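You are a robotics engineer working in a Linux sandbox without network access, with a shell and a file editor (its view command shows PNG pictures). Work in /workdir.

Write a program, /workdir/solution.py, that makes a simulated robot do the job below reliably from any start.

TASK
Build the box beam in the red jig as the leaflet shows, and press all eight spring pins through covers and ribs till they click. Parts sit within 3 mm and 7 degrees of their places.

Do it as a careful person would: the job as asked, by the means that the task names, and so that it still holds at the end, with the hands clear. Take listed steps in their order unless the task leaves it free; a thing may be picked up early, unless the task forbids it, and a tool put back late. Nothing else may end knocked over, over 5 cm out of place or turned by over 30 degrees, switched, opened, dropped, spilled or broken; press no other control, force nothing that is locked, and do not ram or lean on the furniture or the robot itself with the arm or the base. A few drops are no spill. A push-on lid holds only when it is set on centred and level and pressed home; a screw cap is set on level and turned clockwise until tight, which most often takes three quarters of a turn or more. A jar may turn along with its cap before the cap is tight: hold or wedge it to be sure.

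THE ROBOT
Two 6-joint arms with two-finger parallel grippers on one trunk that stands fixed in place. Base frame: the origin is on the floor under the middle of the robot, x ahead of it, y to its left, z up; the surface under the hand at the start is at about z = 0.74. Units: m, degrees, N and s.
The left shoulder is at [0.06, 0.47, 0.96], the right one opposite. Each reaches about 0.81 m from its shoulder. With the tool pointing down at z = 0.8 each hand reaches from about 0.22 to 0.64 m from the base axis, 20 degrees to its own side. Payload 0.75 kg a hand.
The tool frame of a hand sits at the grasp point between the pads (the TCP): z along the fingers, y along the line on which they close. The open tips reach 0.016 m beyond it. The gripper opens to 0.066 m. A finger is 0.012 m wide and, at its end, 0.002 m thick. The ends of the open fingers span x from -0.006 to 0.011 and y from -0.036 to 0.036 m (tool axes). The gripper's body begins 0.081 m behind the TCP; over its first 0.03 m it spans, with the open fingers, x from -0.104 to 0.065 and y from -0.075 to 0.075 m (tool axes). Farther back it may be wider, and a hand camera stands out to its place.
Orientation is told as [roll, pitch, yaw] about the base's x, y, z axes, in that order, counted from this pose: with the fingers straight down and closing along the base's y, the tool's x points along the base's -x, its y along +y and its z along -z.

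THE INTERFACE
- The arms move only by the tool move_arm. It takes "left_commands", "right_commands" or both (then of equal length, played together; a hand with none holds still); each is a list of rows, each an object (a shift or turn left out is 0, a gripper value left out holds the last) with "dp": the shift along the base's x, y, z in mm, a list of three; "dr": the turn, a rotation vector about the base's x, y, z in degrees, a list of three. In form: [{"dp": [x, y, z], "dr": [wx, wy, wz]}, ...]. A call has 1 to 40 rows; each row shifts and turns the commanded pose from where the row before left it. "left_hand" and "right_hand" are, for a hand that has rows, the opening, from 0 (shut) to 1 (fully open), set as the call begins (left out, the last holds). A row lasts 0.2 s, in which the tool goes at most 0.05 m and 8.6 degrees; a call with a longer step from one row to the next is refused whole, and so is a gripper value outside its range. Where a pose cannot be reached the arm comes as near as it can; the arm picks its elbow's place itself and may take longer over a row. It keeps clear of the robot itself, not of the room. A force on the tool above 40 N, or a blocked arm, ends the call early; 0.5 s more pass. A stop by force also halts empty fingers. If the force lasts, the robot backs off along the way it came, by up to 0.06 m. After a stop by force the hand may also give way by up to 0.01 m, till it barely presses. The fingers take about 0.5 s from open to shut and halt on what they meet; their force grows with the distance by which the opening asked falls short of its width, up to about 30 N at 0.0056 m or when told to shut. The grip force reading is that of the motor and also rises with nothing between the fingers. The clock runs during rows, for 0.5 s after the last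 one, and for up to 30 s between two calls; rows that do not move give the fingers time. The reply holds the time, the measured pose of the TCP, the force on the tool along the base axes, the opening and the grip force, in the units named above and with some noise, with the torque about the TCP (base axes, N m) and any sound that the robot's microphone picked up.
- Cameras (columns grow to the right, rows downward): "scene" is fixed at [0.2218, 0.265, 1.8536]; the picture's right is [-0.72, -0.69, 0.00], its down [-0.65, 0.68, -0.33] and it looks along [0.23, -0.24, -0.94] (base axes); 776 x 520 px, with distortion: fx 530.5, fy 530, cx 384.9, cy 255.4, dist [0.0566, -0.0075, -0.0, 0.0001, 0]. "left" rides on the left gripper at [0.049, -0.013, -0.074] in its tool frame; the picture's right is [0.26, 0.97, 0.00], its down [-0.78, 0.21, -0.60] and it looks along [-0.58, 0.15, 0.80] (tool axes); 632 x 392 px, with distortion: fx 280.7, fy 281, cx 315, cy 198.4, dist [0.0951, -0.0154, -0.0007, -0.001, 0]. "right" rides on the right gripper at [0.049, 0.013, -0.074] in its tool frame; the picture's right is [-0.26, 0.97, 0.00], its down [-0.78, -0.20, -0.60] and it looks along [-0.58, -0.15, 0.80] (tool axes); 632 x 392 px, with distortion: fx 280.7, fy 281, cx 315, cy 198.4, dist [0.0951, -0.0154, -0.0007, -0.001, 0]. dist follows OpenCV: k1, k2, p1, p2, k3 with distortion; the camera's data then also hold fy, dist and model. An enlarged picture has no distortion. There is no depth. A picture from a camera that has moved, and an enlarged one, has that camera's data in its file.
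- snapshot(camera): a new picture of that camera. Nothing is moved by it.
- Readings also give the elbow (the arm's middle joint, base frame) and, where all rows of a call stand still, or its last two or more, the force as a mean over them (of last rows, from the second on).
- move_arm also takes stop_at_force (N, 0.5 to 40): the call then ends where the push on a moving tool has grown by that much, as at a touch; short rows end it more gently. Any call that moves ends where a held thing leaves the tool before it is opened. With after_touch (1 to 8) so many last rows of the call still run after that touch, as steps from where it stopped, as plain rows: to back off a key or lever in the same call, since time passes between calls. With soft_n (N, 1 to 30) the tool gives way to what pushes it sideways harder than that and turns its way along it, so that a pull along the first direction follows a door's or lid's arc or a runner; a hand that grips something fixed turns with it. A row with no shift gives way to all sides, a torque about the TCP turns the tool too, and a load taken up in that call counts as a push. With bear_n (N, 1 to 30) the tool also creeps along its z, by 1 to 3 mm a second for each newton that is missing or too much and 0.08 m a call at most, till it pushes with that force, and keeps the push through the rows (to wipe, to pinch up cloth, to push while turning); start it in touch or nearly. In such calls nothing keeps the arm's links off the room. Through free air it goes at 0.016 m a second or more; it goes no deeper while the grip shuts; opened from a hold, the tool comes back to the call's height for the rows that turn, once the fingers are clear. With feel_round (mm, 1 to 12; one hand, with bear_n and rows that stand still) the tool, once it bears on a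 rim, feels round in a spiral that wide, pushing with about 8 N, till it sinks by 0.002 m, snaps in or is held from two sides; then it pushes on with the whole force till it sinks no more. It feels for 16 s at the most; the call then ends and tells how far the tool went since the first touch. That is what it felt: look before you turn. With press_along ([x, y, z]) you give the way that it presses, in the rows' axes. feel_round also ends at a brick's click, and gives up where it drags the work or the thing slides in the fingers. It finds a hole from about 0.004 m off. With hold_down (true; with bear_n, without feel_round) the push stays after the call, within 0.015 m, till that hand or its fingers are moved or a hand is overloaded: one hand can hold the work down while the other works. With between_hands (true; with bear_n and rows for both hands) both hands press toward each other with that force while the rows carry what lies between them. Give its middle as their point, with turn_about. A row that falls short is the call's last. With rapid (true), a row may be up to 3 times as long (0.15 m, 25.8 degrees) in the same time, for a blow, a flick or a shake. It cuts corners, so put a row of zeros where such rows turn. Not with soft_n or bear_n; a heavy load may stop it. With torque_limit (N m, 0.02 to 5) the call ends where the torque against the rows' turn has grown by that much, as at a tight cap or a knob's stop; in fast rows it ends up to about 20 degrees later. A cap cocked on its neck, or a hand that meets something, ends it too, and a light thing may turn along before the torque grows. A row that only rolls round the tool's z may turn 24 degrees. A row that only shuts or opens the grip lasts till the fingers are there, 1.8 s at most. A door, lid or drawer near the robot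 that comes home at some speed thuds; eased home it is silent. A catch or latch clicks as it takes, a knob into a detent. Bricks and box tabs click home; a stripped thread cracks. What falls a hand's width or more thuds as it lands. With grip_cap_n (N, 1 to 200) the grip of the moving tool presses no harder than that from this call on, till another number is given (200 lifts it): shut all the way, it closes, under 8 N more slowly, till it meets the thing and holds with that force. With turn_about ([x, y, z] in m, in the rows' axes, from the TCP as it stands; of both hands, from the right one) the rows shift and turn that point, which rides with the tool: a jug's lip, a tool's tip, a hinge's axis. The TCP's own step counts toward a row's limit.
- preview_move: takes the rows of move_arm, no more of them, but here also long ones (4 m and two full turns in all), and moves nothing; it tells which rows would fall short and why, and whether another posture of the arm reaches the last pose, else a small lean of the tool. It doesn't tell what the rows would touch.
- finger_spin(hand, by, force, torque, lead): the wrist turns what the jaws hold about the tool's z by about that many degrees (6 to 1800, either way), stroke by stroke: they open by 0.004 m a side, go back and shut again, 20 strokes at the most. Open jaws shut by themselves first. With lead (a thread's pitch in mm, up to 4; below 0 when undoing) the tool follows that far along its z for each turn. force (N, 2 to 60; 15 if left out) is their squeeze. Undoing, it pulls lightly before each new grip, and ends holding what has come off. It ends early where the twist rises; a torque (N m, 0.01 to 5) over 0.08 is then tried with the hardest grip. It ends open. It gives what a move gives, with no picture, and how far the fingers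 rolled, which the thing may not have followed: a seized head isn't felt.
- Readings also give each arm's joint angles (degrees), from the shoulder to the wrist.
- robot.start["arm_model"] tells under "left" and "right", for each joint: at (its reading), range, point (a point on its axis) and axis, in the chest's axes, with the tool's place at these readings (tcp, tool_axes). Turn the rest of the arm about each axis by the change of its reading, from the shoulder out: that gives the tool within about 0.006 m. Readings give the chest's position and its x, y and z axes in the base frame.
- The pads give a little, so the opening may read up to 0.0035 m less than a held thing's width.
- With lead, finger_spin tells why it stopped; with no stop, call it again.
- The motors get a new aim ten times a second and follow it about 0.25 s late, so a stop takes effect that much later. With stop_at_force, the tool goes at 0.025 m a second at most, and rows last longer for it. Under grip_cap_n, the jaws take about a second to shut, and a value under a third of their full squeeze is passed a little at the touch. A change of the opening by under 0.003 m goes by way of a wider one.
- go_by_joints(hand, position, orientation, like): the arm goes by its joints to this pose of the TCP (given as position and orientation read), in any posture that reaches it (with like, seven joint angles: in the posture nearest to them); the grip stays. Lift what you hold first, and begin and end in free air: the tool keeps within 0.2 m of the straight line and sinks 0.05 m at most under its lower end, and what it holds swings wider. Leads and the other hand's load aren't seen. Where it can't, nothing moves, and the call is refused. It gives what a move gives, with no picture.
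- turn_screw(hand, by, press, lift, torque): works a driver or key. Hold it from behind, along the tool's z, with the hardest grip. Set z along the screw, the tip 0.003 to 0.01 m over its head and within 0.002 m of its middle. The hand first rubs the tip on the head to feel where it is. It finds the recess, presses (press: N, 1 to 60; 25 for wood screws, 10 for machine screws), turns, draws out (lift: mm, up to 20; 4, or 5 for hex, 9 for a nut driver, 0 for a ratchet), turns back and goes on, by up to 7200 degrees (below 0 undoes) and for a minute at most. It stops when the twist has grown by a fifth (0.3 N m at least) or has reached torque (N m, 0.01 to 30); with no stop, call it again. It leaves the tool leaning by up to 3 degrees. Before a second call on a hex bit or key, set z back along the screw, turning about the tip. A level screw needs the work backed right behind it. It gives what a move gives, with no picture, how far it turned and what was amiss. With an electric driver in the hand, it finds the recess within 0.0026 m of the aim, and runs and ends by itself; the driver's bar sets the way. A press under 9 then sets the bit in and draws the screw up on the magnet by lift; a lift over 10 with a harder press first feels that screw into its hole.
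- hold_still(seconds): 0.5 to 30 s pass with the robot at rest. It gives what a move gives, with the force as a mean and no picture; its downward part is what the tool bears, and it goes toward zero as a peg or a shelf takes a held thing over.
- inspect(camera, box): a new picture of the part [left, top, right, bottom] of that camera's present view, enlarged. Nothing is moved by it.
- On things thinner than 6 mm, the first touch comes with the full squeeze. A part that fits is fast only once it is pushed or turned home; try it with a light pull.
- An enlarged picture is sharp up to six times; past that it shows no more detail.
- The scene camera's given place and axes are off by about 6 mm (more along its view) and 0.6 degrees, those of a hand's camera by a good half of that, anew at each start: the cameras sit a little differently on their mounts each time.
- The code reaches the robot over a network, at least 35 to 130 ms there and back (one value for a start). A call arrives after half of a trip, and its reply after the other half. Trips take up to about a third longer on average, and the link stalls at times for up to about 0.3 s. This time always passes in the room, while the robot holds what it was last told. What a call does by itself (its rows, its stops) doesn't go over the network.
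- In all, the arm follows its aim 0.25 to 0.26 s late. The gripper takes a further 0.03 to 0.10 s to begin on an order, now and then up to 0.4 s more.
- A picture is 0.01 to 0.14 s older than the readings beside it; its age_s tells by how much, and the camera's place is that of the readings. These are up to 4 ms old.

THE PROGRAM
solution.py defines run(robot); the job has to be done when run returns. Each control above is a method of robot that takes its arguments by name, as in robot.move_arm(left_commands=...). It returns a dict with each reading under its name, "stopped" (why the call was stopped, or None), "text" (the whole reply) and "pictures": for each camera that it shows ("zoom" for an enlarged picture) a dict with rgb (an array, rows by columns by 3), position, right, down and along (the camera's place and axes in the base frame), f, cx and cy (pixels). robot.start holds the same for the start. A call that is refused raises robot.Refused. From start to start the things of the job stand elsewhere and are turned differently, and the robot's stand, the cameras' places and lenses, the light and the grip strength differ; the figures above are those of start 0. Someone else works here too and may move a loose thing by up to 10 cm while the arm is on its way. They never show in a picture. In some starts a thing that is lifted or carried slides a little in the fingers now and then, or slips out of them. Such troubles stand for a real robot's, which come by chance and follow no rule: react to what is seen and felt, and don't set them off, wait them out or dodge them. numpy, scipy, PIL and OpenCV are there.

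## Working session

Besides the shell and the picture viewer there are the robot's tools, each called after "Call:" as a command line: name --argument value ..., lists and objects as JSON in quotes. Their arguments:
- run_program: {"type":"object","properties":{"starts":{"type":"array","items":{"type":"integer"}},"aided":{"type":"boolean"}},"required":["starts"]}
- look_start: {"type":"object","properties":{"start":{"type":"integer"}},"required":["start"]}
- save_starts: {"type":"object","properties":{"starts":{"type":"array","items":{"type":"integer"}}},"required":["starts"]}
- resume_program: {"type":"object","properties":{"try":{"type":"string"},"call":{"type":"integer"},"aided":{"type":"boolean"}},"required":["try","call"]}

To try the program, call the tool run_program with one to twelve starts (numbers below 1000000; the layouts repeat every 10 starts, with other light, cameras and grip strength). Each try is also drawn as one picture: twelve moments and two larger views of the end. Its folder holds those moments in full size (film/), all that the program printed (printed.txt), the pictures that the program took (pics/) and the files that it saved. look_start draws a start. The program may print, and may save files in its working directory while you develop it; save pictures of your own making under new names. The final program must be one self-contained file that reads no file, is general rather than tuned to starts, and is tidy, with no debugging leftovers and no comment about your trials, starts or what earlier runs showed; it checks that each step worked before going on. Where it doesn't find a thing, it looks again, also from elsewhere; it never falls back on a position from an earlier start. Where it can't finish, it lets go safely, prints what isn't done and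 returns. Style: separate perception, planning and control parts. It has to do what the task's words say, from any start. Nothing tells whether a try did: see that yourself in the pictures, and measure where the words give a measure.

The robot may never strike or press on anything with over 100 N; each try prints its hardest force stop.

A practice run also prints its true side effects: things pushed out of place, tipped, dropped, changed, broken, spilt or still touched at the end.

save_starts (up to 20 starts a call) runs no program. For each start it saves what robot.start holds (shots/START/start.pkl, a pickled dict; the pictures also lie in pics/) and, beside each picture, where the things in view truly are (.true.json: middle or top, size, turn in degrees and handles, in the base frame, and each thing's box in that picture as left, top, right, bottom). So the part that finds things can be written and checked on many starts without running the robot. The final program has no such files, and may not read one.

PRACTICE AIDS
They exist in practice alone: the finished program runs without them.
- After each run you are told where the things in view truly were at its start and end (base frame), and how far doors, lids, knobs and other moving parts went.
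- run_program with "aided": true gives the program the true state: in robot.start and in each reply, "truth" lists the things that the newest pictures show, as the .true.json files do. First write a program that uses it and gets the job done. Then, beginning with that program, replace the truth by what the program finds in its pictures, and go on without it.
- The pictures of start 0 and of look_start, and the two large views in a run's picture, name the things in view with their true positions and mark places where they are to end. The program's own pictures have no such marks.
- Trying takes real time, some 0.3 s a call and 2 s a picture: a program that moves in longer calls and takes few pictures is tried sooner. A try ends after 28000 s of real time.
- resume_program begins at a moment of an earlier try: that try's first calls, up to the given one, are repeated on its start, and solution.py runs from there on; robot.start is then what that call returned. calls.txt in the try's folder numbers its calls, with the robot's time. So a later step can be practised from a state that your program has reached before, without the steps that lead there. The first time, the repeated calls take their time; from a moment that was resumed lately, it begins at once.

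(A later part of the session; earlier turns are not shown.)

```bash
cd /workdir && cat src/a_geometry.py src/b_shapes.py
```

```text
"""Builds the box beam in the red jig: channel, ribs, baffles, covers and spring pins.

Lengths are millimetres and angles degrees unless a name says otherwise. A pose is a 4 x 4 matrix.
The file has four parts: geometry, perception, planning and control; the job itself comes last.
"""
import functools
import itertools

import cv2
import numpy as np
from scipy.spatial import ConvexHull
from scipy.spatial.transform import Rotation

cv2.setNumThreads(1)

# ======================================================================================
# GEOMETRY: poses and the shapes of the things
# ======================================================================================

X, Y, Z = np.eye(3)
TABLE = 740.0
POINTING_DOWN = np.diag([-1.0, 1.0, -1.0])


def unit(v):
    return np.asarray(v, float) / max(np.linalg.norm(v), 1e-12)


def turn(vector):
    """Rotation matrix of a rotation vector in degrees."""
    return cv2.Rodrigues(np.radians(np.asarray(vector, float)))[0]


def turn_of(rotation):
    return Rotation.from_matrix(rotation[:3, :3]).as_rotvec(degrees=True)


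def pose(place=(0, 0, 0), rotation=None):
    out = np.eye(4)
    out[:3, 3] = place
    if rotation is not None:
        out[:3, :3] = rotation
    return out


def level_pose(place, yaw):
    return pose(place, turn(yaw * Z))


def inverse(a):
    return pose(-a[:3, :3].T @ a[:3, 3], a[:3, :3].T)


def carry(a, points):
    return np.asarray(points, float) @ a[:3, :3].T + a[:3, 3]


def shifted(a, by):
    return pose(a[:3, 3] + by, a[:3, :3])


def nudged(a, step):
    """Pose a, shifted by step[:3] and turned about its own origin by step[3:], both in outer axes."""
    return pose(a[:3, 3] + step[:3], turn(step[3:]) @ a[:3, :3])


def gap(a, b):
    """The step that nudges pose a onto pose b."""
    return np.r_[b[:3, 3] - a[:3, 3], turn_of(b[:3, :3] @ a[:3, :3].T)]


def yaw_of(a):
    return np.degrees(np.arctan2(a[1, 0], a[0, 0]))


def angle_between(u, v):
    return np.degrees(np.arccos(np.clip(unit(u) @ unit(v), -1, 1)))


class Shape:
    """A rigid thing: the edges that a camera can see, and convex solids that hide and collide."""

    def __init__(self):
        self.edges = np.zeros((0, 2, 3))
        self.solids = []
        self._planes = self._ridges = None

    @staticmethod
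    def lift(outline, axis, at):
        return np.insert(np.asarray(outline, float), axis, at, axis=1)

    def line(self, points, closed=False):
        points = np.asarray(points, float)
        pairs = np.stack([points, np.roll(points, -1, 0)], 1)
        self.edges = np.concatenate([self.edges, pairs if closed else pairs[:-1]])

    def solid(self, outline, axis, low, high):
        self.solids.append(np.vstack([self.lift(outline, axis, low), self.lift(outline, axis, high)]))

    def prism(self, outline, axis, low, high, convex=True):
        """The outline, drawn in the two other axes, pulled along the given axis."""
        near, far = self.lift(outline, axis, low), self.lift(outline, axis, high)
        self.line(near, True)
        self.line(far, True)
        self.edges = np.concatenate([self.edges, np.stack([near, far], 1)])
        if convex:
            self.solid(outline, axis, low, high)

    def ring(self, middle, radius, axis, at):
        angles = np.arange(16) * np.pi / 8
        self.line(self.lift(np.asarray(middle) + radius * np.c_[np.cos(angles), np.sin(angles)], axis, at), True)

    def planes(self):
        """For each solid the planes of its faces, padded to one length: (solids, faces, 4)."""
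        if self._planes is None:
            faces = [np.unique(ConvexHull(s).equations.round(5), axis=0) for s in self.solids]
            most = max(len(f) for f in faces)
            self._planes = np.array([np.vstack([f, f[:1].repeat(most - len(f), 0)]) for f in faces], np.float32)
        return self._planes

    def corners(self):
        return np.vstack(self.solids)

    def ridges(self):
        """Points along the edges of the solids."""
        if self._ridges is None:
            points = []
            for solid in self.solids:
                hull = ConvexHull(solid)
                for face, others, plane in zip(hull.simplices, hull.neighbors, hull.equations):
                    for k in np.flatnonzero(hull.equations[others, :3] @ plane[:3] < 0.999):
                        a, b = solid[np.sort(np.delete(face, k))]
                        length = np.linalg.norm(b - a)
                        points.append(np.linspace(a, b, int(length / (2.5 if length < 190 else 6)) + 2))
            points = np.vstack(points)
            self._ridges = points[np.unique(np.rint(points / 1.2), axis=0, return_index=True)[1]]
        return self._ridges

    def edges_from(self, eye):
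        return self.edges

    def heights(self, at, places):
        """How high the solids reach over places on the table, given the shape's pose."""
        planes = self.planes().astype(float)
        normals = planes[..., :3] @ at[:3, :3].T
        level = normals[..., :2] @ (places - at[:2, 3]).T + planes[..., 3:]
        crossing = -level / np.where(np.abs(normals[..., 2:]) < 1e-4, 1e-4, normals[..., 2:])
        tops = np.where(normals[..., 2:] > -1e-4, crossing, np.inf).min(1)
        bottoms = np.where(normals[..., 2:] <= -1e-4, crossing, -np.inf).max(1)
        return np.where(tops > bottoms, tops + at[2, 3], TABLE).max(0)

    def hides(self, points, eye, margin):
        """Which points lie behind the solids, grown by margin, as seen from eye (all in own axes)."""
        planes = self.planes()
        at_point = planes[..., :3] @ points.T.astype(np.float32) + (planes[..., 3:] - np.float32(margin))
        at_eye = planes[..., :3] @ eye.astype(np.float32)[:, None] + (planes[..., 3:] - np.float32(margin))
        slope = at_point - at_eye
        crossing = at_point / np.where(np.abs(slope) < 1e-6, np.float32(-1e-6), slope)
        enter = np.where(slope >= 1e-6, crossing, 0).max(1)
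        leave = np.where(slope < 1e-6, crossing, 1).min(1)
        return (np.maximum(enter, 0) < np.minimum(leave, 1)).any(0)


class TurnedShape(Shape):
    """A thing turned about its z axis from a profile of (height, radius); its outline moves with the eye."""

    def __init__(self, profile, rims):
        super().__init__()
        self.profile = np.array(profile, float)
        angles = np.arange(12) * np.pi / 6
        circle = np.c_[np.cos(angles), np.sin(angles)]
        for low, high in zip(self.profile, self.profile[1:]):
            if high[0] > low[0]:
                self.solids.append(np.vstack([self.lift(circle * r, 2, z) for z, r in (low, high)]))
        for height, radius in self.profile[list(rims)]:
            self.ring((0, 0), radius, 2, height)

    def edges_from(self, eye):
        reach, bearing = np.hypot(eye[0], eye[1]), np.arctan2(eye[1], eye[0])
        sides = []
        for (z0, r0), (z1, r1) in zip(self.profile, self.profile[1:]):
            if z1 > z0:
                cosine = (r0 + (r1 - r0) / (z1 - z0) * (eye[2] - z0)) / max(reach, 1e-6)
                for sign in (1, -1):
                    a = bearing + sign * np.arccos(np.clip(cosine, -1, 1))
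                    sides.append([[r0 * np.cos(a), r0 * np.sin(a), z0], [r1 * np.cos(a), r1 * np.sin(a), z1]])
        return np.concatenate([self.edges, sides])


def rectangle(u0, u1, v0, v1):
    return [(u0, v0), (u1, v0), (u1, v1), (u0, v1)]


def mirrored(half):
    """A whole outline from its half with positive first coordinates."""
    return list(half) + [(-u, v) for u, v in reversed(half)]


def box_shape(low, high):
    shape = Shape()
    shape.prism(rectangle(low[0], high[0], low[1], high[1]), 2, low[2], high[2])
    return shape



RIB_NOTCHES, BAFFLE_NOTCHES = (-103, -25, 25, 103), (-128, 0, 128)
COVER_HOLES = [(x, y) for x in (-30, 30) for y in (-16.5, 16.5)]
RACK_SLOTS = [pose((x, 0, 6)) for x in (-40, 0, 40)]
PIN_SHOULDER, PIN_LENGTH = 12.8, 45.0


def channel_shape():
    shape, crest = Shape(), [(-135, 46)]
    for n in sorted(RIB_NOTCHES + BAFFLE_NOTCHES):
        crest += [(n - 3.4, 46), (n - 1.4, 43), (n - 1.4, 31), (n + 1.4, 31), (n + 1.4, 43), (n + 3.4, 46)]
    crest += [(135, 46)]
    teeth = [(-135, 31), (-135, 43)] + crest + [(135, 43), (135, 31)]
    for side in (1, -1):
        for y, foot in ((27, 0), (25, 2)):
            shape.line(shape.lift([(-135, foot)] + crest + [(135, foot)], 1, side * y), True)
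            shape.line([(side * 135, -y, foot), (side * 135, y, foot)])
        for x, z in crest:
            shape.line([(x, side * 27, z), (x, side * 25, z)])
        shape.solid(rectangle(-135, 135, 0, 31), 1, side * 27, side * 25)
        for first in range(0, len(teeth), 6):
            shape.solid(teeth[first:first + 6], 1, side * 27, side * 25)
    shape.solid(rectangle(-135, 135, -27, 27), 2, 0, 2)
    return shape


def web_shape(back, front, height):
    """The plate with two ears that ribs and baffles have in common."""
    shape, lower = Shape(), [(22.5, 0), (24.6, 2.6), (24.6, 29.5)]
    shape.prism(mirrored(lower + [(30, 29.5), (30, height)]), 0, back, front, convex=False)
    shape.solid(mirrored(lower), 0, back, front)
    shape.solid(rectangle(-30, 30, 29.5, height), 0, back, front)
    for x in (back, front):
        shape.ring((0, 18), 8.1, 0, x)
    return shape


def rib_shape():
    shape = web_shape(-9, -7, 38)
    shape.prism(rectangle(-7, 9, -24.55, 24.55), 2, 36, 38)
    shape.prism(rectangle(-7, 9, -22.5, 22.5), 2, 0, 1.6)
    for y in (-16.5, 16.5):
        shape.ring((1, y), 2.6, 2, 38)
    return shape


def baffle_shape():
    shape = web_shape(-1, 1, 66)
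    for x in (-1, 1):
        shape.ring((0, 57), 3.35, 0, x)
    return shape


def cover_shape():
    shape = Shape()
    shape.prism(mirrored([(5.5, 15), (5.5, 0), (24.5, 0), (24.5, 2), (7.5, 2), (7.5, 17)]), 0, -62.5, 62.5, convex=False)
    shape.solid(rectangle(-7.5, 7.5, 15, 17), 0, -62.5, 62.5)
    for side in (1, -1):
        shape.solid(rectangle(side * 5.5, side * 24.5, 0, 2), 0, -62.5, 62.5)
        shape.solid(rectangle(side * 5.5, side * 7.5, 0, 17), 0, -62.5, 62.5)
    for hole in COVER_HOLES:
        shape.ring(hole, 2.85, 2, 2)
    return shape


def pin_shape():
    return TurnedShape([(0, 0.7), (3.8, 2.1), (PIN_SHOULDER, 2.1), (PIN_SHOULDER, 6), (35.4, 6), (35.4, 7), (38.5, 7),
                        (38.5, 3.5), (PIN_LENGTH, 3.5)], rims=[0, 2, 3, 5, 6, 7, 8])


def jig_shape():
    shape = box_shape((-164.7, -54.75, 0.3), (164.7, 54.75, 9.1))
    shape.line(shape.lift(rectangle(-45.4, 45.4, 35.7, 50.2), 2, 10.1), True)
    for end in (1, -1):
        shape.prism([(end * x, z) for x, z in ((135.6, 10), (149, 10), (149, 22.25), (138.45, 22.25), (135.6, 17.4))],
                    1, -26.95, 26.95)
        for side in (1, -1):
            shape.prism([(side * y, z) for y, z in ((27.55, 10), (43, 10), (43, 22.25), (30.4, 22.25), (27.55, 17.4))],
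                        0, end * 105.1, end * 125)
            shape.ring((end * 155, side * 45), 3.5, 2, 10.2)
    return shape


def stand_shape(half_length, half_width, height, bolt, holes=()):
    """A plain block bolted to the table: the baffles' rack, or the pins' stand."""
    shape = box_shape((-half_length, -half_width, 0), (half_length, half_width, height))
    for signs in itertools.product((1, -1), repeat=2):
        shape.ring(np.multiply(signs, bolt), 3.4, 2, height + 0.5)
        for hole in holes:
            shape.ring(np.multiply(signs, hole), 2.6, 2, height)
    return shape


def full_rack_shape():
    shape, baffle = stand_shape(65.2, 20.2, 21.3, (56, 12)), baffle_shape()
    for slot in RACK_SLOTS:
        shape.edges = np.concatenate([shape.edges, carry(slot, baffle.edges)])
        shape.solids += [carry(slot, solid) for solid in baffle.solids]
    return shape


def fingers_shape(width):
    """The fingers as their own camera sees them, in the tool's frame."""
    shape, half = Shape(), width / 2 - 0.1
    for side in (1, -1):
        tip = np.array([(7.5, half, 16), (7.5, half + 1.5, 16), (-2.5, half + 1.5, 16), (-2.5, half, 16)]) * [1, side, 1]
        root = np.array([(18, half + 3.7, -34), (18.5, half + 20.6, -34),
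                         (-19, half + 20.6, -34), (-19, half + 4.5, -34)]) * [1, side, 1]
        shape.line(tip, True)
        for a, b in zip(tip, root):
            shape.line([a, a + 0.8 * (b - a)])
        shape.solids.append(np.vstack([tip, root]))
        shape.solids.append(np.vstack([root, [(x, side * (half + y), -64) for x in (-27, 27) for y in (5, 25)],
                                       [(27, side * (half + y), -45) for y in (5, 22)]]))
    return shape


def leaflet_shape():
    """The leaflet's stand, from the middle of its lower edge; it leans back along x."""
    shape = Shape()
    shape.line([(152, -211, 264), (0, -211, 0), (0, 211, 0), (152, 211, 264)])
    shape.solid([(0, 0), (152, 264), (190, 0)], 1, -211, 211)
    return shape


class Kind:
    """A sort of thing. Its rests are the ways it can lie on the table, its twins the turns that leave it alike."""

    def __init__(self, name, shape, colour, count, rests=(np.eye(4),), two_fold=True):
        self.name, self.shape, self.colour, self.count = name, shape, colour, count
        self.twins = [np.eye(4)] + [level_pose((0, 0, 0), 180)] * two_fold
        self.rests = []
        for rest in rests:
            corners = carry(rest, shape.corners())
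            self.rests.append(shifted(rest, -np.r_[(corners.min(0) + corners.max(0))[:2] / 2, corners[:, 2].min()]))
        self.centre = (shape.corners().min(0) + shape.corners().max(0)) / 2

    def middle(self, at):
        return carry(at, self.centre)

    def tidy(self, at):
        """A pin looks alike however it is rolled; it is given the roll that keeps its y axis level."""
        if not isinstance(self.shape, TurnedShape) or abs(at[2, 2]) > 0.98:
            return at
        level = unit(np.cross(Z, at[:3, 2]))
        return pose(at[:3, 3], np.c_[np.cross(level, at[:3, 2]), level, at[:3, 2]])

    def overlap(self, one, other):
        """Whether two poses are too near each other to belong to two things."""
        return np.linalg.norm(self.middle(one) - self.middle(other)) < 0.8 * np.ptp(self.shape.corners(), axis=0).min() + 1


def tipped(axis, *angles):
    return [pose(rotation=turn(angle * axis)) for angle in angles]


JIG = Kind("jig", jig_shape(), "red", 1, two_fold=False)
LEAFLET = Kind("leaflet", leaflet_shape(), "white", 1, two_fold=False)
RACK = Kind("rack", stand_shape(65.2, 20.2, 21.3, (56, 12)), "plain", 1)
FULL_RACK = Kind("full rack", full_rack_shape(), "plain", 1)
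PIN_STAND = Kind("pin stand", stand_shape(78, 40.2, 16, (75, 37), [(18, 20), (54, 20)]), "white", 1)
CHANNEL = Kind("channel", channel_shape(), "plain", 1)
RIB = Kind("rib", rib_shape(), "gold", 4, tipped(Y, 0, -90, 90, 180), two_fold=False)
BAFFLE = Kind("baffle", baffle_shape(), "black", 3, tipped(Y, 90))
COVER = Kind("cover", cover_shape(), "blue", 2, tipped(X, 0, 180, 138.6))
PIN = Kind("pin", pin_shape(), "orange", 8, tipped(Y, 87.5), two_fold=False)
```

```bash
cd /workdir && cat src/c1_fitting.py src/c2_survey.py
```

```text
# ======================================================================================
# PERCEPTION: pictures, and shapes fitted to their edges
# ======================================================================================


class View:
    """A picture without distortion, with its camera's pose (x right, y down, z along the view)."""

    DIRECTIONS = 8

    def __init__(self, picture, camera=None):
        self.f, self.middle = picture["f"], np.array([picture["cx"], picture["cy"]])
        self.rgb = picture["rgb"]
        if "dist" in picture:
            lens = np.array([[self.f, 0, picture["cx"]], [0, picture["fy"], picture["cy"]], [0, 0, 1]])
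            plain = np.array([[self.f, 0, picture["cx"]], [0, self.f, picture["cy"]], [0, 0, 1]])
            maps = cv2.initUndistortRectifyMap(lens, np.array(picture["dist"]), None, plain,
                                               self.rgb.shape[1::-1], cv2.CV_32FC1)
            self.rgb = cv2.remap(self.rgb, *maps, cv2.INTER_LINEAR, borderMode=cv2.BORDER_REPLICATE)
        self.size = np.array(self.rgb.shape[1::-1])
        self.camera = told_camera(picture) if camera is None else camera
        self.screens, self.seen = [], np.ones(self.size[::-1], bool)
        self._slopes, self._maps = None, {}

    def lens(self):
        return np.array([[self.f, 0, self.middle[0]], [0, self.f, self.middle[1]], [0, 0, 1]])

    def round_about(self, shape, at, margin):
        """The part of the picture that shows a shape, with a margin in pixels."""
        pixels = self.project(carry(at, shape.corners()))
        low = np.clip(pixels.min(0) - margin, 0, self.size - 32).astype(int)
        high = np.clip(pixels.max(0) + margin, low + 32, self.size).astype(int)
        part = View({"f": self.f, "cx": self.middle[0] - low[0], "cy": self.middle[1] - low[1],
                     "rgb": self.rgb[low[1]:high[1], low[0]:high[0]]}, self.camera)
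        part.screens = self.screens
        return part

    def project(self, points):
        local = carry(inverse(self.camera), points)
        return self.middle + self.f * local[..., :2] / np.maximum(local[..., 2:], 1.0)

    def shows(self, pixels, border=3):
        return ((pixels > border) & (pixels < self.size - 1 - border)).all(-1)

    def on_level(self, pixels, height):
        """Where the rays of these pixels meet a level plane."""
        flat = (np.asarray(pixels, float) - self.middle) / self.f
        rays = np.concatenate([flat, np.ones_like(flat[..., :1])], -1) @ self.camera[:3, :3].T
        return self.camera[:3, 3] + rays * (height - self.camera[2, 3]) / np.minimum(rays[..., 2:], -1e-3)

    def hidden(self, points, screens, margin):
        """Which points lie behind one of the screens, each a (shape, pose)."""
        out = np.zeros(len(points), bool)
        for shape, at in screens:
            back = inverse(at)
            rest = np.flatnonzero(~out)
            out[rest] = shape.hides(carry(back, points[rest]), carry(back, self.camera[:3, 3]), margin)
        return out

    def slopes(self):
        """Slopes of the colours' logarithms along columns and rows, in units of the picture's grain."""
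        if self._slopes is None:
            level = cv2.GaussianBlur(np.log(self.rgb.astype(np.float32) + 30), (0, 0), 0.8)
            pair = [cv2.Sobel(level, -1, 1, 0) / 8, cv2.Sobel(level, -1, 0, 1) / 8]
            grain = np.median(np.sqrt((pair[0][::3, ::3] ** 2 + pair[1][::3, ::3] ** 2).sum(-1)))
            self._slopes = [s / max(4 * float(grain), 0.02) for s in pair]
        return self._slopes

    def edge_maps(self, shrink):
        """For each direction, how much of an edge lies near each cell of shrink x shrink pixels."""
        if shrink not in self._maps:
            gx, gy = self.slopes()
            xx, xy, yy = (cv2.transform(a, np.ones((1, 3), np.float32)) for a in (gx * gx, gx * gy, gy * gy))
            strength = np.sqrt(xx + yy)
            strength = np.maximum(strength - 0.3, 0) / (strength + 1)
            bins = np.rint(np.arctan2(2 * xy, xx - yy) / (2 * np.pi) * self.DIRECTIONS).astype(int) % self.DIRECTIONS
            cell = np.ones((shrink, shrink), np.uint8)
            maps = [cv2.dilate(strength * (bins == k), cell)[shrink // 2::shrink, shrink // 2::shrink]
                    for k in range(self.DIRECTIONS)]
            maps = [np.maximum(maps[k], 0.6 * np.maximum(maps[k - 1], maps[(k + 1) % self.DIRECTIONS]))
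                    for k in range(self.DIRECTIONS)]
            self._maps[shrink] = np.array([cv2.GaussianBlur(np.pad(m, 1), (0, 0), 0.7) for m in maps])
        return self._maps[shrink]


def told_camera(picture):
    axes = np.column_stack([picture["right"], picture["down"], picture["along"]])
    return pose(1000 * np.asarray(picture["position"]), Rotation.from_matrix(axes).as_matrix())


class Trace:
    """Points on those edges of a shape that one view sees when the shape has about the given pose."""

    def __init__(self, view, shape, at, screens=(), count=350):
        self.view = view
        edges = shape.edges_from(carry(inverse(at), view.camera[:3, 3]))
        ends = carry(at, edges)
        depth = np.maximum(((ends - view.camera[:3, 3]) @ view.camera[:3, 2]).mean(1), 30)
        pixels = view.project(ends)
        length = np.minimum(np.linalg.norm(pixels[:, 1] - pixels[:, 0], axis=1),
                            np.linalg.norm(edges[:, 1] - edges[:, 0], axis=1) * view.f / depth * 1.5)
        spacing = np.clip(length.sum() / (4 * count), 3.0, 9.0)
        many = np.where(length > 0.8, np.ceil(length / spacing), 0).astype(int)
        edge = np.repeat(np.arange(len(edges)), many)
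        part = (np.arange(len(edge)) - np.repeat(np.cumsum(many) - many, many) + 0.5) / many[edge]
        along = edges[edge, 1] - edges[edge, 0]
        points = edges[edge, 0] + part[:, None] * along
        world = carry(at, points)
        keep = np.flatnonzero(view.shows(view.project(world)) & ((world - view.camera[:3, 3]) @ view.camera[:3, 2] > 20))
        keep = keep[~view.hidden(world[keep], view.screens, 1.0)]
        keep = keep[~view.hidden(world[keep], [(shape, at)], -0.12)]
        keep = keep[~view.hidden(world[keep], screens, -0.12)]
        self.edge, self.part, self.points = edge[keep], part[keep], points[keep]
        self.along = along[keep] / np.linalg.norm(along[keep], axis=1, keepdims=True)
        self.weight = (length / np.maximum(many, 1) / spacing)[self.edge]

    def linearise(self, at):
        """Pixels, edge normals, and the pixels' change with a nudge of the pose."""
        camera = self.view.camera
        arm = self.points @ at[:3, :3].T
        local = (arm + at[:3, 3] - camera[:3, 3]) @ camera[:3, :3]
        flat = local[:, :2] / local[:, 2:]
        by_shift = (camera[:3, :2].T[None] - flat[:, :, None] * camera[:3, 2]) * (self.view.f / local[:, 2, None, None])
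        by_turn = np.cross(arm[:, None], by_shift) * (np.pi / 180)
        tangent = np.einsum("nij,nj->ni", by_shift, self.along @ at[:3, :3].T)
        normal = tangent[:, ::-1] * [1, -1] / np.maximum(np.linalg.norm(tangent, axis=1, keepdims=True), 1e-9)
        return self.view.middle + self.view.f * flat, normal, np.concatenate([by_shift, by_turn], 2)

    def match(self, pixels, normal, reach):
        """For each point the offset along its normal to the likeliest edge within reach, and its strength."""
        half = int(np.ceil(2 * reach)) + 1
        offsets = np.arange(-half, half + 1, dtype=np.float32)
        probes = (pixels[:, None] + offsets[:, None] * normal[:, None]).astype(np.float32)
        gx, gy = (cv2.remap(s, probes, None, cv2.INTER_LINEAR) for s in self.view.slopes())
        nx, ny = (normal[:, k, None, None].astype(np.float32) for k in (0, 1))
        across = np.sqrt(((gx * nx + gy * ny) ** 2).sum(-1))
        clean = np.maximum(across - 1.5 * np.sqrt(((gy * nx - gx * ny) ** 2).sum(-1)), 0)[:, 1:-1]
        before, here, after = across[:, :-2], across[:, 1:-1], across[:, 2:]
        strength = np.where((here >= before) & (here > after), clean / (clean + 1), 0)
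        best = (strength * np.exp(-0.5 * (offsets[1:-1] / reach) ** 2)).argmax(1)
        pick = (np.arange(len(best)), best)
        bend = np.minimum(before[pick] - 2 * here[pick] + after[pick], -1e-6)
        return offsets[1:-1][best] + np.clip(0.5 * (before[pick] - after[pick]) / bend, -0.5, 0.5), strength[pick]


class Fit:
    """A fitted pose, its covariance, and the share of its edges (0 to 1) that the pictures bear out."""

    def __init__(self, at, spread, support, points):
        self.at, self.spread, self.support, self.points, self.merit = at, spread, support, points, support


def doubt(shift, turns, axes=None, lever=(0, 0, 0)):
    """Covariance of a nudge from standard deviations along and about some axes. The lever leads from pivot to origin."""
    both = np.kron(np.eye(2), np.eye(3) if axes is None else axes[:3, :3])
    both[:3, 3:] = np.cross(both[3:, 3:].T, lever).T * (np.pi / 180)
    return both @ np.diag(np.r_[np.broadcast_to(shift, 3), np.broadcast_to(turns, 3)] ** 2.0) @ both.T


def refine(traces, at, guess, spread, reaches):
    """Pulls the traced edges onto the pictures' edges, within ever smaller reaches (pixels)."""
    prior = np.linalg.inv(spread)
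    for reach in reaches:
        normal_matrix, pull = prior.copy(), prior @ gap(at, guess)
        found = total = 0.0
        for trace in traces:
            pixels, normal, change = trace.linearise(at)
            offset, strength = trace.match(pixels, normal, reach)
            rows = np.einsum("ni,nij->nj", normal, change)
            weight = trace.weight * strength / (1 + (offset / (0.7 * reach)) ** 2) * (0.25 / max(1.0, reach / 1.5))
            normal_matrix += (rows.T * weight) @ rows
            pull += rows.T @ (weight * offset)
            found += (trace.weight * strength * np.exp(-0.5 * (offset / 1.2) ** 2)).sum()
            total += trace.weight.sum()
        at = nudged(at, np.linalg.solve(normal_matrix, pull))
    return Fit(at, np.linalg.inv(normal_matrix), found / max(total, 1.0), total)


def likely_nudges(traces, at, spread, many):
    """Searches the doubt round a pose from coarse to fine; gives the best distinct nudges."""
    random = np.random.default_rng(1)
    root = np.linalg.cholesky(spread)
    probes = []
    for trace in traces:
        pixels, normal, change = trace.linearise(at)
        some = random.permutation(len(pixels))[:220]
        bins = np.rint(np.arctan2(normal[some, 1], normal[some, 0]) / np.pi * View.DIRECTIONS).astype(int)
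        probes.append((trace.view, pixels[some].astype(np.float32), bins % View.DIRECTIONS,
                       (change[some] @ root).astype(np.float32), trace.weight[some] * len(pixels) / len(some)))
    moves = np.concatenate([p[3].reshape(-1, 6) for p in probes])
    gains, modes = np.linalg.eigh(2 * moves.T.astype(float) @ moves / len(moves))
    gains = np.sqrt(np.maximum(gains, 1e-9))

    def scores(draws, shrink):
        total = np.zeros(len(draws))
        for view, pixels, bins, change, weight in probes:
            maps = view.edge_maps(shrink)
            cells = (pixels[:, :, None] + change @ draws.T.astype(np.float32)) / shrink + 1
            column = np.clip(cells[:, 0], 0, maps.shape[2] - 1).astype(np.int32)
            row = np.clip(cells[:, 1], 0, maps.shape[1] - 1).astype(np.int32)
            total += weight @ maps.ravel()[(bins[:, None] * maps.shape[1] + row) * maps.shape[2] + column]
        return total / sum(p[4].sum() for p in probes) * (1 - 0.006 * (draws ** 2).sum(1))

    def distinct(draws, score, apart, most):
        places, chosen = draws @ modes * gains, []
        score = score.copy()
        while len(chosen) < most and score.max() > -1e8:
            chosen.append(score.argmax())
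            score[np.linalg.norm(places - places[chosen[-1]], axis=1) < apart] = -1e9
        return draws[chosen]

    shrink = next((s for s in (2, 4, 8) if np.prod(np.maximum(3 * gains / s, 1)) < 12000), 16)
    draws = np.vstack([np.zeros(6), 1.2 * random.standard_normal((4000, 6))])
    for _ in range(2):
        best = distinct(draws, scores(draws, shrink), 1.5 * shrink, 24)
        jitter = random.standard_normal((len(best), 50, 6)) * np.minimum(0.6 * shrink / gains, 0.6)
        draws = np.vstack([best, (best[:, None] + jitter @ modes.T).reshape(-1, 6)])
    while shrink > 2:
        shrink //= 2
        best = distinct(draws, scores(draws, shrink), 2.0 * shrink, 16)
        jitter = random.standard_normal((len(best), 70, 6)) * np.minimum(0.7 * shrink / gains, 0.5)
        draws = np.vstack([best, (best[:, None] + jitter @ modes.T).reshape(-1, 6)])
    return distinct(draws, scores(draws, shrink), 3.0, many) @ root.T


def fit_shape(views, shape, guess, spread, screens=(), tries=6):
    """The pose near the guess in which the shape's edges agree best with the views."""

    def traces_at(at):
        return [t for t in (Trace(view, shape, at, screens) for view in views) if len(t.points) >= 12]

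    def merit(fit):
        away = gap(guess, fit.at)
        return fit.support * (1 - 0.004 * away @ np.linalg.solve(spread, away))

    traces = traces_at(guess)
    if not traces:
        return Fit(guess, spread, 0.0, 0)
    fits = [refine(traces, nudged(guess, step), guess, spread, (3, 2, 1.5, 1.2))
            for step in likely_nudges(traces, guess, spread, tries)]
    finals = []
    for fit in sorted(fits, key=merit, reverse=True)[:2]:
        traces = traces_at(fit.at)
        if traces:
            finals.append(refine(traces, fit.at, guess, spread, (2.5, 2, 1.5, 1.2, 1.0)))
    return max(finals, key=merit) if finals else Fit(guess, spread, 0.0, 0)


def top_view(views, low, high, grain):
    """Pictures from one viewpoint, joined into one that looks straight down on a patch of the table."""
    eye = views[0].camera[:3, 3]
    size = np.ceil((np.asarray(high) - low) / grain).astype(int)
    picture = {"f": (eye[2] - TABLE) / grain, "cx": (eye[0] - low[0]) / grain, "cy": (high[1] - eye[1]) / grain,
               "rgb": np.zeros((size[1], size[0], 3), np.uint8)}
    top = View(picture, pose(eye, np.diag([1.0, -1.0, -1.0])))
    top.seen = np.zeros(size[::-1], bool)
    for view in views:
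        warp = view.lens() @ view.camera[:3, :3].T @ top.camera[:3, :3] @ np.linalg.inv(top.lens())
        inside = np.pad(np.ones(view.size[::-1] - 6, np.uint8), 3)
        part, inside = (cv2.warpPerspective(image, warp, size, flags=way | cv2.WARP_INVERSE_MAP)
                        for image, way in ((view.rgb, cv2.INTER_CUBIC), (inside, cv2.INTER_NEAREST)))
        top.rgb[inside > 0] = part[inside > 0]
        top.seen |= inside > 0
    return top


def colour_masks(view):
    """Where the picture has each of the things' colours, once the table's colour is taken as grey."""
    rgb = cv2.GaussianBlur(view.rgb, (0, 0), 1.0).astype(np.float32)
    samples = rgb[::8, ::8][view.seen[::8, ::8]]
    dull = samples[(np.ptp(samples, axis=1) < 0.3 * samples.max(1)) & (samples.max(1) > 60)]
    table = np.median(dull if len(dull) > 50 else samples, axis=0)
    balanced = rgb * np.sqrt(table.mean() / table).astype(np.float32)
    hue, saturation, value = cv2.split(cv2.cvtColor(balanced, cv2.COLOR_RGB2HSV))
    value /= table.mean()
    masks = {
        "red": ((hue < 12) | (hue > 345)) & (saturation > 0.45) & (value > 0.5),
        "orange": (hue > 13) & (hue < 36) & (saturation > 0.5) & (value > 0.3),
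        "gold": (hue > 38) & (hue < 70) & (saturation > np.where(value > 1.4, 0.08, 0.22)) & (value > 0.3),
        "blue": (hue > 200) & (hue < 235) & (saturation > 0.33) & (value > 0.4),
        "white": (saturation < 0.2) & (value > 1.3),
        "black": (saturation < 0.4) & (value < 0.6),
    }
    ground = cv2.resize(cv2.medianBlur(cv2.resize((value * 80).clip(0, 255).astype(np.uint8), None, fx=0.06, fy=0.06), 21),
                        view.size) / np.float32(80)
    marked = (np.abs(value - ground) > 0.2) & (saturation < 0.3)
    masks["plain"] = cv2.morphologyEx(marked.astype(np.uint8), cv2.MORPH_CLOSE, np.ones((9, 9))) > 0
    masks["table"] = (np.abs(value - ground) < 0.2) & (np.abs(value - 1) < 0.4) & (saturation < 0.25)
    return {name: mask & view.seen for name, mask in masks.items()}


def silhouette(view, shape, at, size=None, origin=0, shrink=1):
    image = np.zeros(view.size[::-1] if size is None else size[::-1], np.uint8)
    for solid in shape.solids:
        corners = (view.project(carry(at, solid)) - origin) / shrink
        cv2.fillConvexPoly(image, cv2.convexHull(np.rint(8 * corners).clip(-1e6, 1e6).astype(np.int32)), 1, shift=3)
    return image


def outline_matches(view, mask, kind, pixel, reach, rests):
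    """Resting poses near a pixel whose silhouettes cover the mask best, as (overlap, pose), the best first."""
    place = view.on_level(pixel, TABLE + 8) - 8 * Z
    scale = view.f / np.linalg.norm(place - view.camera[:3, 3])
    radius = max(np.linalg.norm(carry(rest, kind.shape.corners()), axis=1).max() for rest in rests) * scale * 1.3
    shrink = max(1.0, radius / 50)
    half, spare = int(radius / shrink) + 4, int(reach * scale / shrink) + 1
    origin = view.project(place) - half * shrink
    warp = np.c_[shrink * np.eye(2), origin - spare * shrink]
    patch = cv2.warpAffine(mask.astype(np.uint8), warp, (2 * (half + spare),) * 2,
                           flags=cv2.INTER_NEAREST | cv2.WARP_INVERSE_MAP).astype(np.float32)
    matches = []
    for rest in rests:
        upright = len(kind.twins) > 1 and abs(rest[2, 2]) > 0.99
        for yaw in range(0, 180 if upright else 360, 6 if radius > 100 * scale else 12):
            at = level_pose(place, yaw) @ rest
            inside = silhouette(view, kind.shape, at, (2 * half, 2 * half), origin, shrink).astype(np.float32)
            rim = cv2.dilate(inside, np.ones((7, 7))) - inside
            _, overlap, _, best = cv2.minMaxLoc(cv2.matchTemplate(patch, inside - 0.7 * rim, cv2.TM_CCORR))
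            moved = view.on_level(view.project(place) + (np.array(best) - spare) * shrink, TABLE)
            matches.append((overlap / max(inside.sum(), 1), shifted(at, moved - place)))
    return sorted(matches, key=lambda match: -match[0])


def lay_pin(eye, at, things):
    """A pin seen in this pose from the eye, as it would lie on the table and on the jig or the beam under it."""
    along = np.array([0, 4, 9, PIN_SHOULDER, 18, 24, 30, 35.4, 38.5, PIN_LENGTH]) - 25
    radii = np.array([0.7, 2.1, 2.1, 6, 6, 6, 6, 7, 7, 3.5])
    middle, heading, slopes = carry(at, 25 * Z), unit(at[:3, 2] * [1, 1, 0]), np.radians(np.arange(-30, 31, 1.5))[:, None]
    for _ in range(2):
        places = middle[:2] + along[:, None] * heading[:2]
        ground = np.max([np.full(len(along), TABLE)] + [shape.heights(there, places) for shape, there in things], axis=0)
        ground = np.where(ground > ground.min() + 13, ground.min(), ground)
        heights = (ground + radii * np.cos(slopes) - along * np.sin(slopes)).max(1)
        middle = middle + (eye - middle) * (heights.min() - middle[2]) / (eye[2] - middle[2])
    axis = heading * np.cos(slopes[heights.argmin()]) + Z * np.sin(slopes[heights.argmin()])
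    level = np.cross(Z, heading)
    return pose(middle - 25 * axis, np.c_[np.cross(level, axis), level, axis])


def resting_doubt(kind, at, shift, yaw):
    """Doubt about a thing on the table. A pin may lean on something, so its height and slope are less sure."""
    if kind is not PIN:
        return doubt((shift, shift, 1.0), (0.5, 0.5, yaw))
    leaning = abs(PIN.middle(at)[2] - TABLE - 6.3) > 1.2
    return doubt((shift, shift, 1 + 2 * leaning), (2 + 6 * leaning, 2 + 6 * leaning, yaw), lever=-22 * at[:3, 2])


def best_resting_fit(view, mask, kind, pixel, reach, rests, screens):
    """The best fit of a thing that rests near a pixel, trying the poses whose silhouettes match; None if none does."""
    guesses, fits = [], []
    for overlap, guess in outline_matches(view, mask, kind, pixel, reach, rests):
        if overlap < 0.2 or len(guesses) >= 2 + 2 * (len(rests) > 1):
            break
        if all(np.linalg.norm(gap(guess, other)[3:]) > 25 for _, other in guesses):
            guesses.append((overlap, guess))
            if kind is PIN:
                guesses.append((overlap, guess @ pose((0, 0, 51), turn(180 * X))))
    for overlap, guess in guesses:
        guess = lay_pin(view.camera[:3, 3], guess, screens) if kind is PIN else guess
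        part = view.round_about(kind.shape, guess, 25)
        fits.append(fit_shape([part], kind.shape, guess, resting_doubt(kind, guess, 4, 7), screens, 3))
        fits[-1].merit = fits[-1].support + 0.25 * overlap
    return max(fits, key=lambda fit: fit.merit, default=None)


def find_resting(view, mask, kind, rests=None, screens=()):
    """All things of a kind that rest on the table where the mask shows their colour, as fits, the best first."""
    rests, mask, fits = rests or kind.rests, mask.copy(), []
    middle = view.on_level(view.size / 2, TABLE)
    area = silhouette(view, kind.shape, pose(middle) @ rests[0]).sum()
    scale = view.f / np.linalg.norm(middle - view.camera[:3, 3])
    for _ in range(3 * kind.count + 8):
        _, labels, stats, centres = cv2.connectedComponentsWithStats(mask.astype(np.uint8))
        sizes = stats[1:, cv2.CC_STAT_AREA] / area
        if not (sizes > 0.15).any():
            break
        blob = 1 + np.argmin(np.where(sizes > 0.15, np.abs(np.log(sizes)), np.inf))
        fit = best_resting_fit(view, mask, kind, centres[blob], min(stats[blob, 2:4].max() / scale / 2, 150), rests, screens)
        spent = labels == blob
        if fit and fit.support > 0.3:
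            fits.append(fit)
            covered = cv2.dilate(silhouette(view, kind.shape, fit.at), np.ones((7, 7))) > 0
            spent = covered if (covered & spent).sum() > 0.05 * area else spent
        mask &= ~spent
    fits.sort(key=lambda fit: -fit.merit)
    return [fit for k, fit in enumerate(fits) if not any(kind.overlap(fit.at, other.at) for other in fits[:k])]


def find_leaflet(view, masks):
    _, labels, stats, _ = cv2.connectedComponentsWithStats(masks["white"].astype(np.uint8))
    for blob in 1 + np.argsort(-stats[1:, cv2.CC_STAT_AREA])[:3]:
        places = view.on_level(np.argwhere(labels == blob)[::5, ::-1], TABLE)
        foot = places[places[:, 0] < places[:, 0].min() + 70]
        if np.ptp(foot[:, 1]) > 300 and foot[:, 0].min() > 500:
            guess = pose((foot[:, 0].min() + 10, (foot[:, 1].min() + foot[:, 1].max()) / 2, TABLE))
            return fit_shape([view], LEAFLET.shape, guess, doubt((12, 15, 1), (0.5, 2, 5))).at
    return None


def find_table_edge(view):
    """The x of the table's near edge in a top view: the farthest line that runs along most of the picture."""
    across = cv2.dilate(np.abs(view.slopes()[0]).max(2), np.ones((1, 13), np.uint8))
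    rows = view.size[1]
    strength = np.percentile(across[rows // 5:-rows // 5], 30, axis=0)
    places = view.on_level(np.c_[np.arange(view.size[0]), np.full(view.size[0], rows / 2)], TABLE)[:, 0]
    return max(places[(strength > 0.9) & (places < 380)], default=290.0)
```

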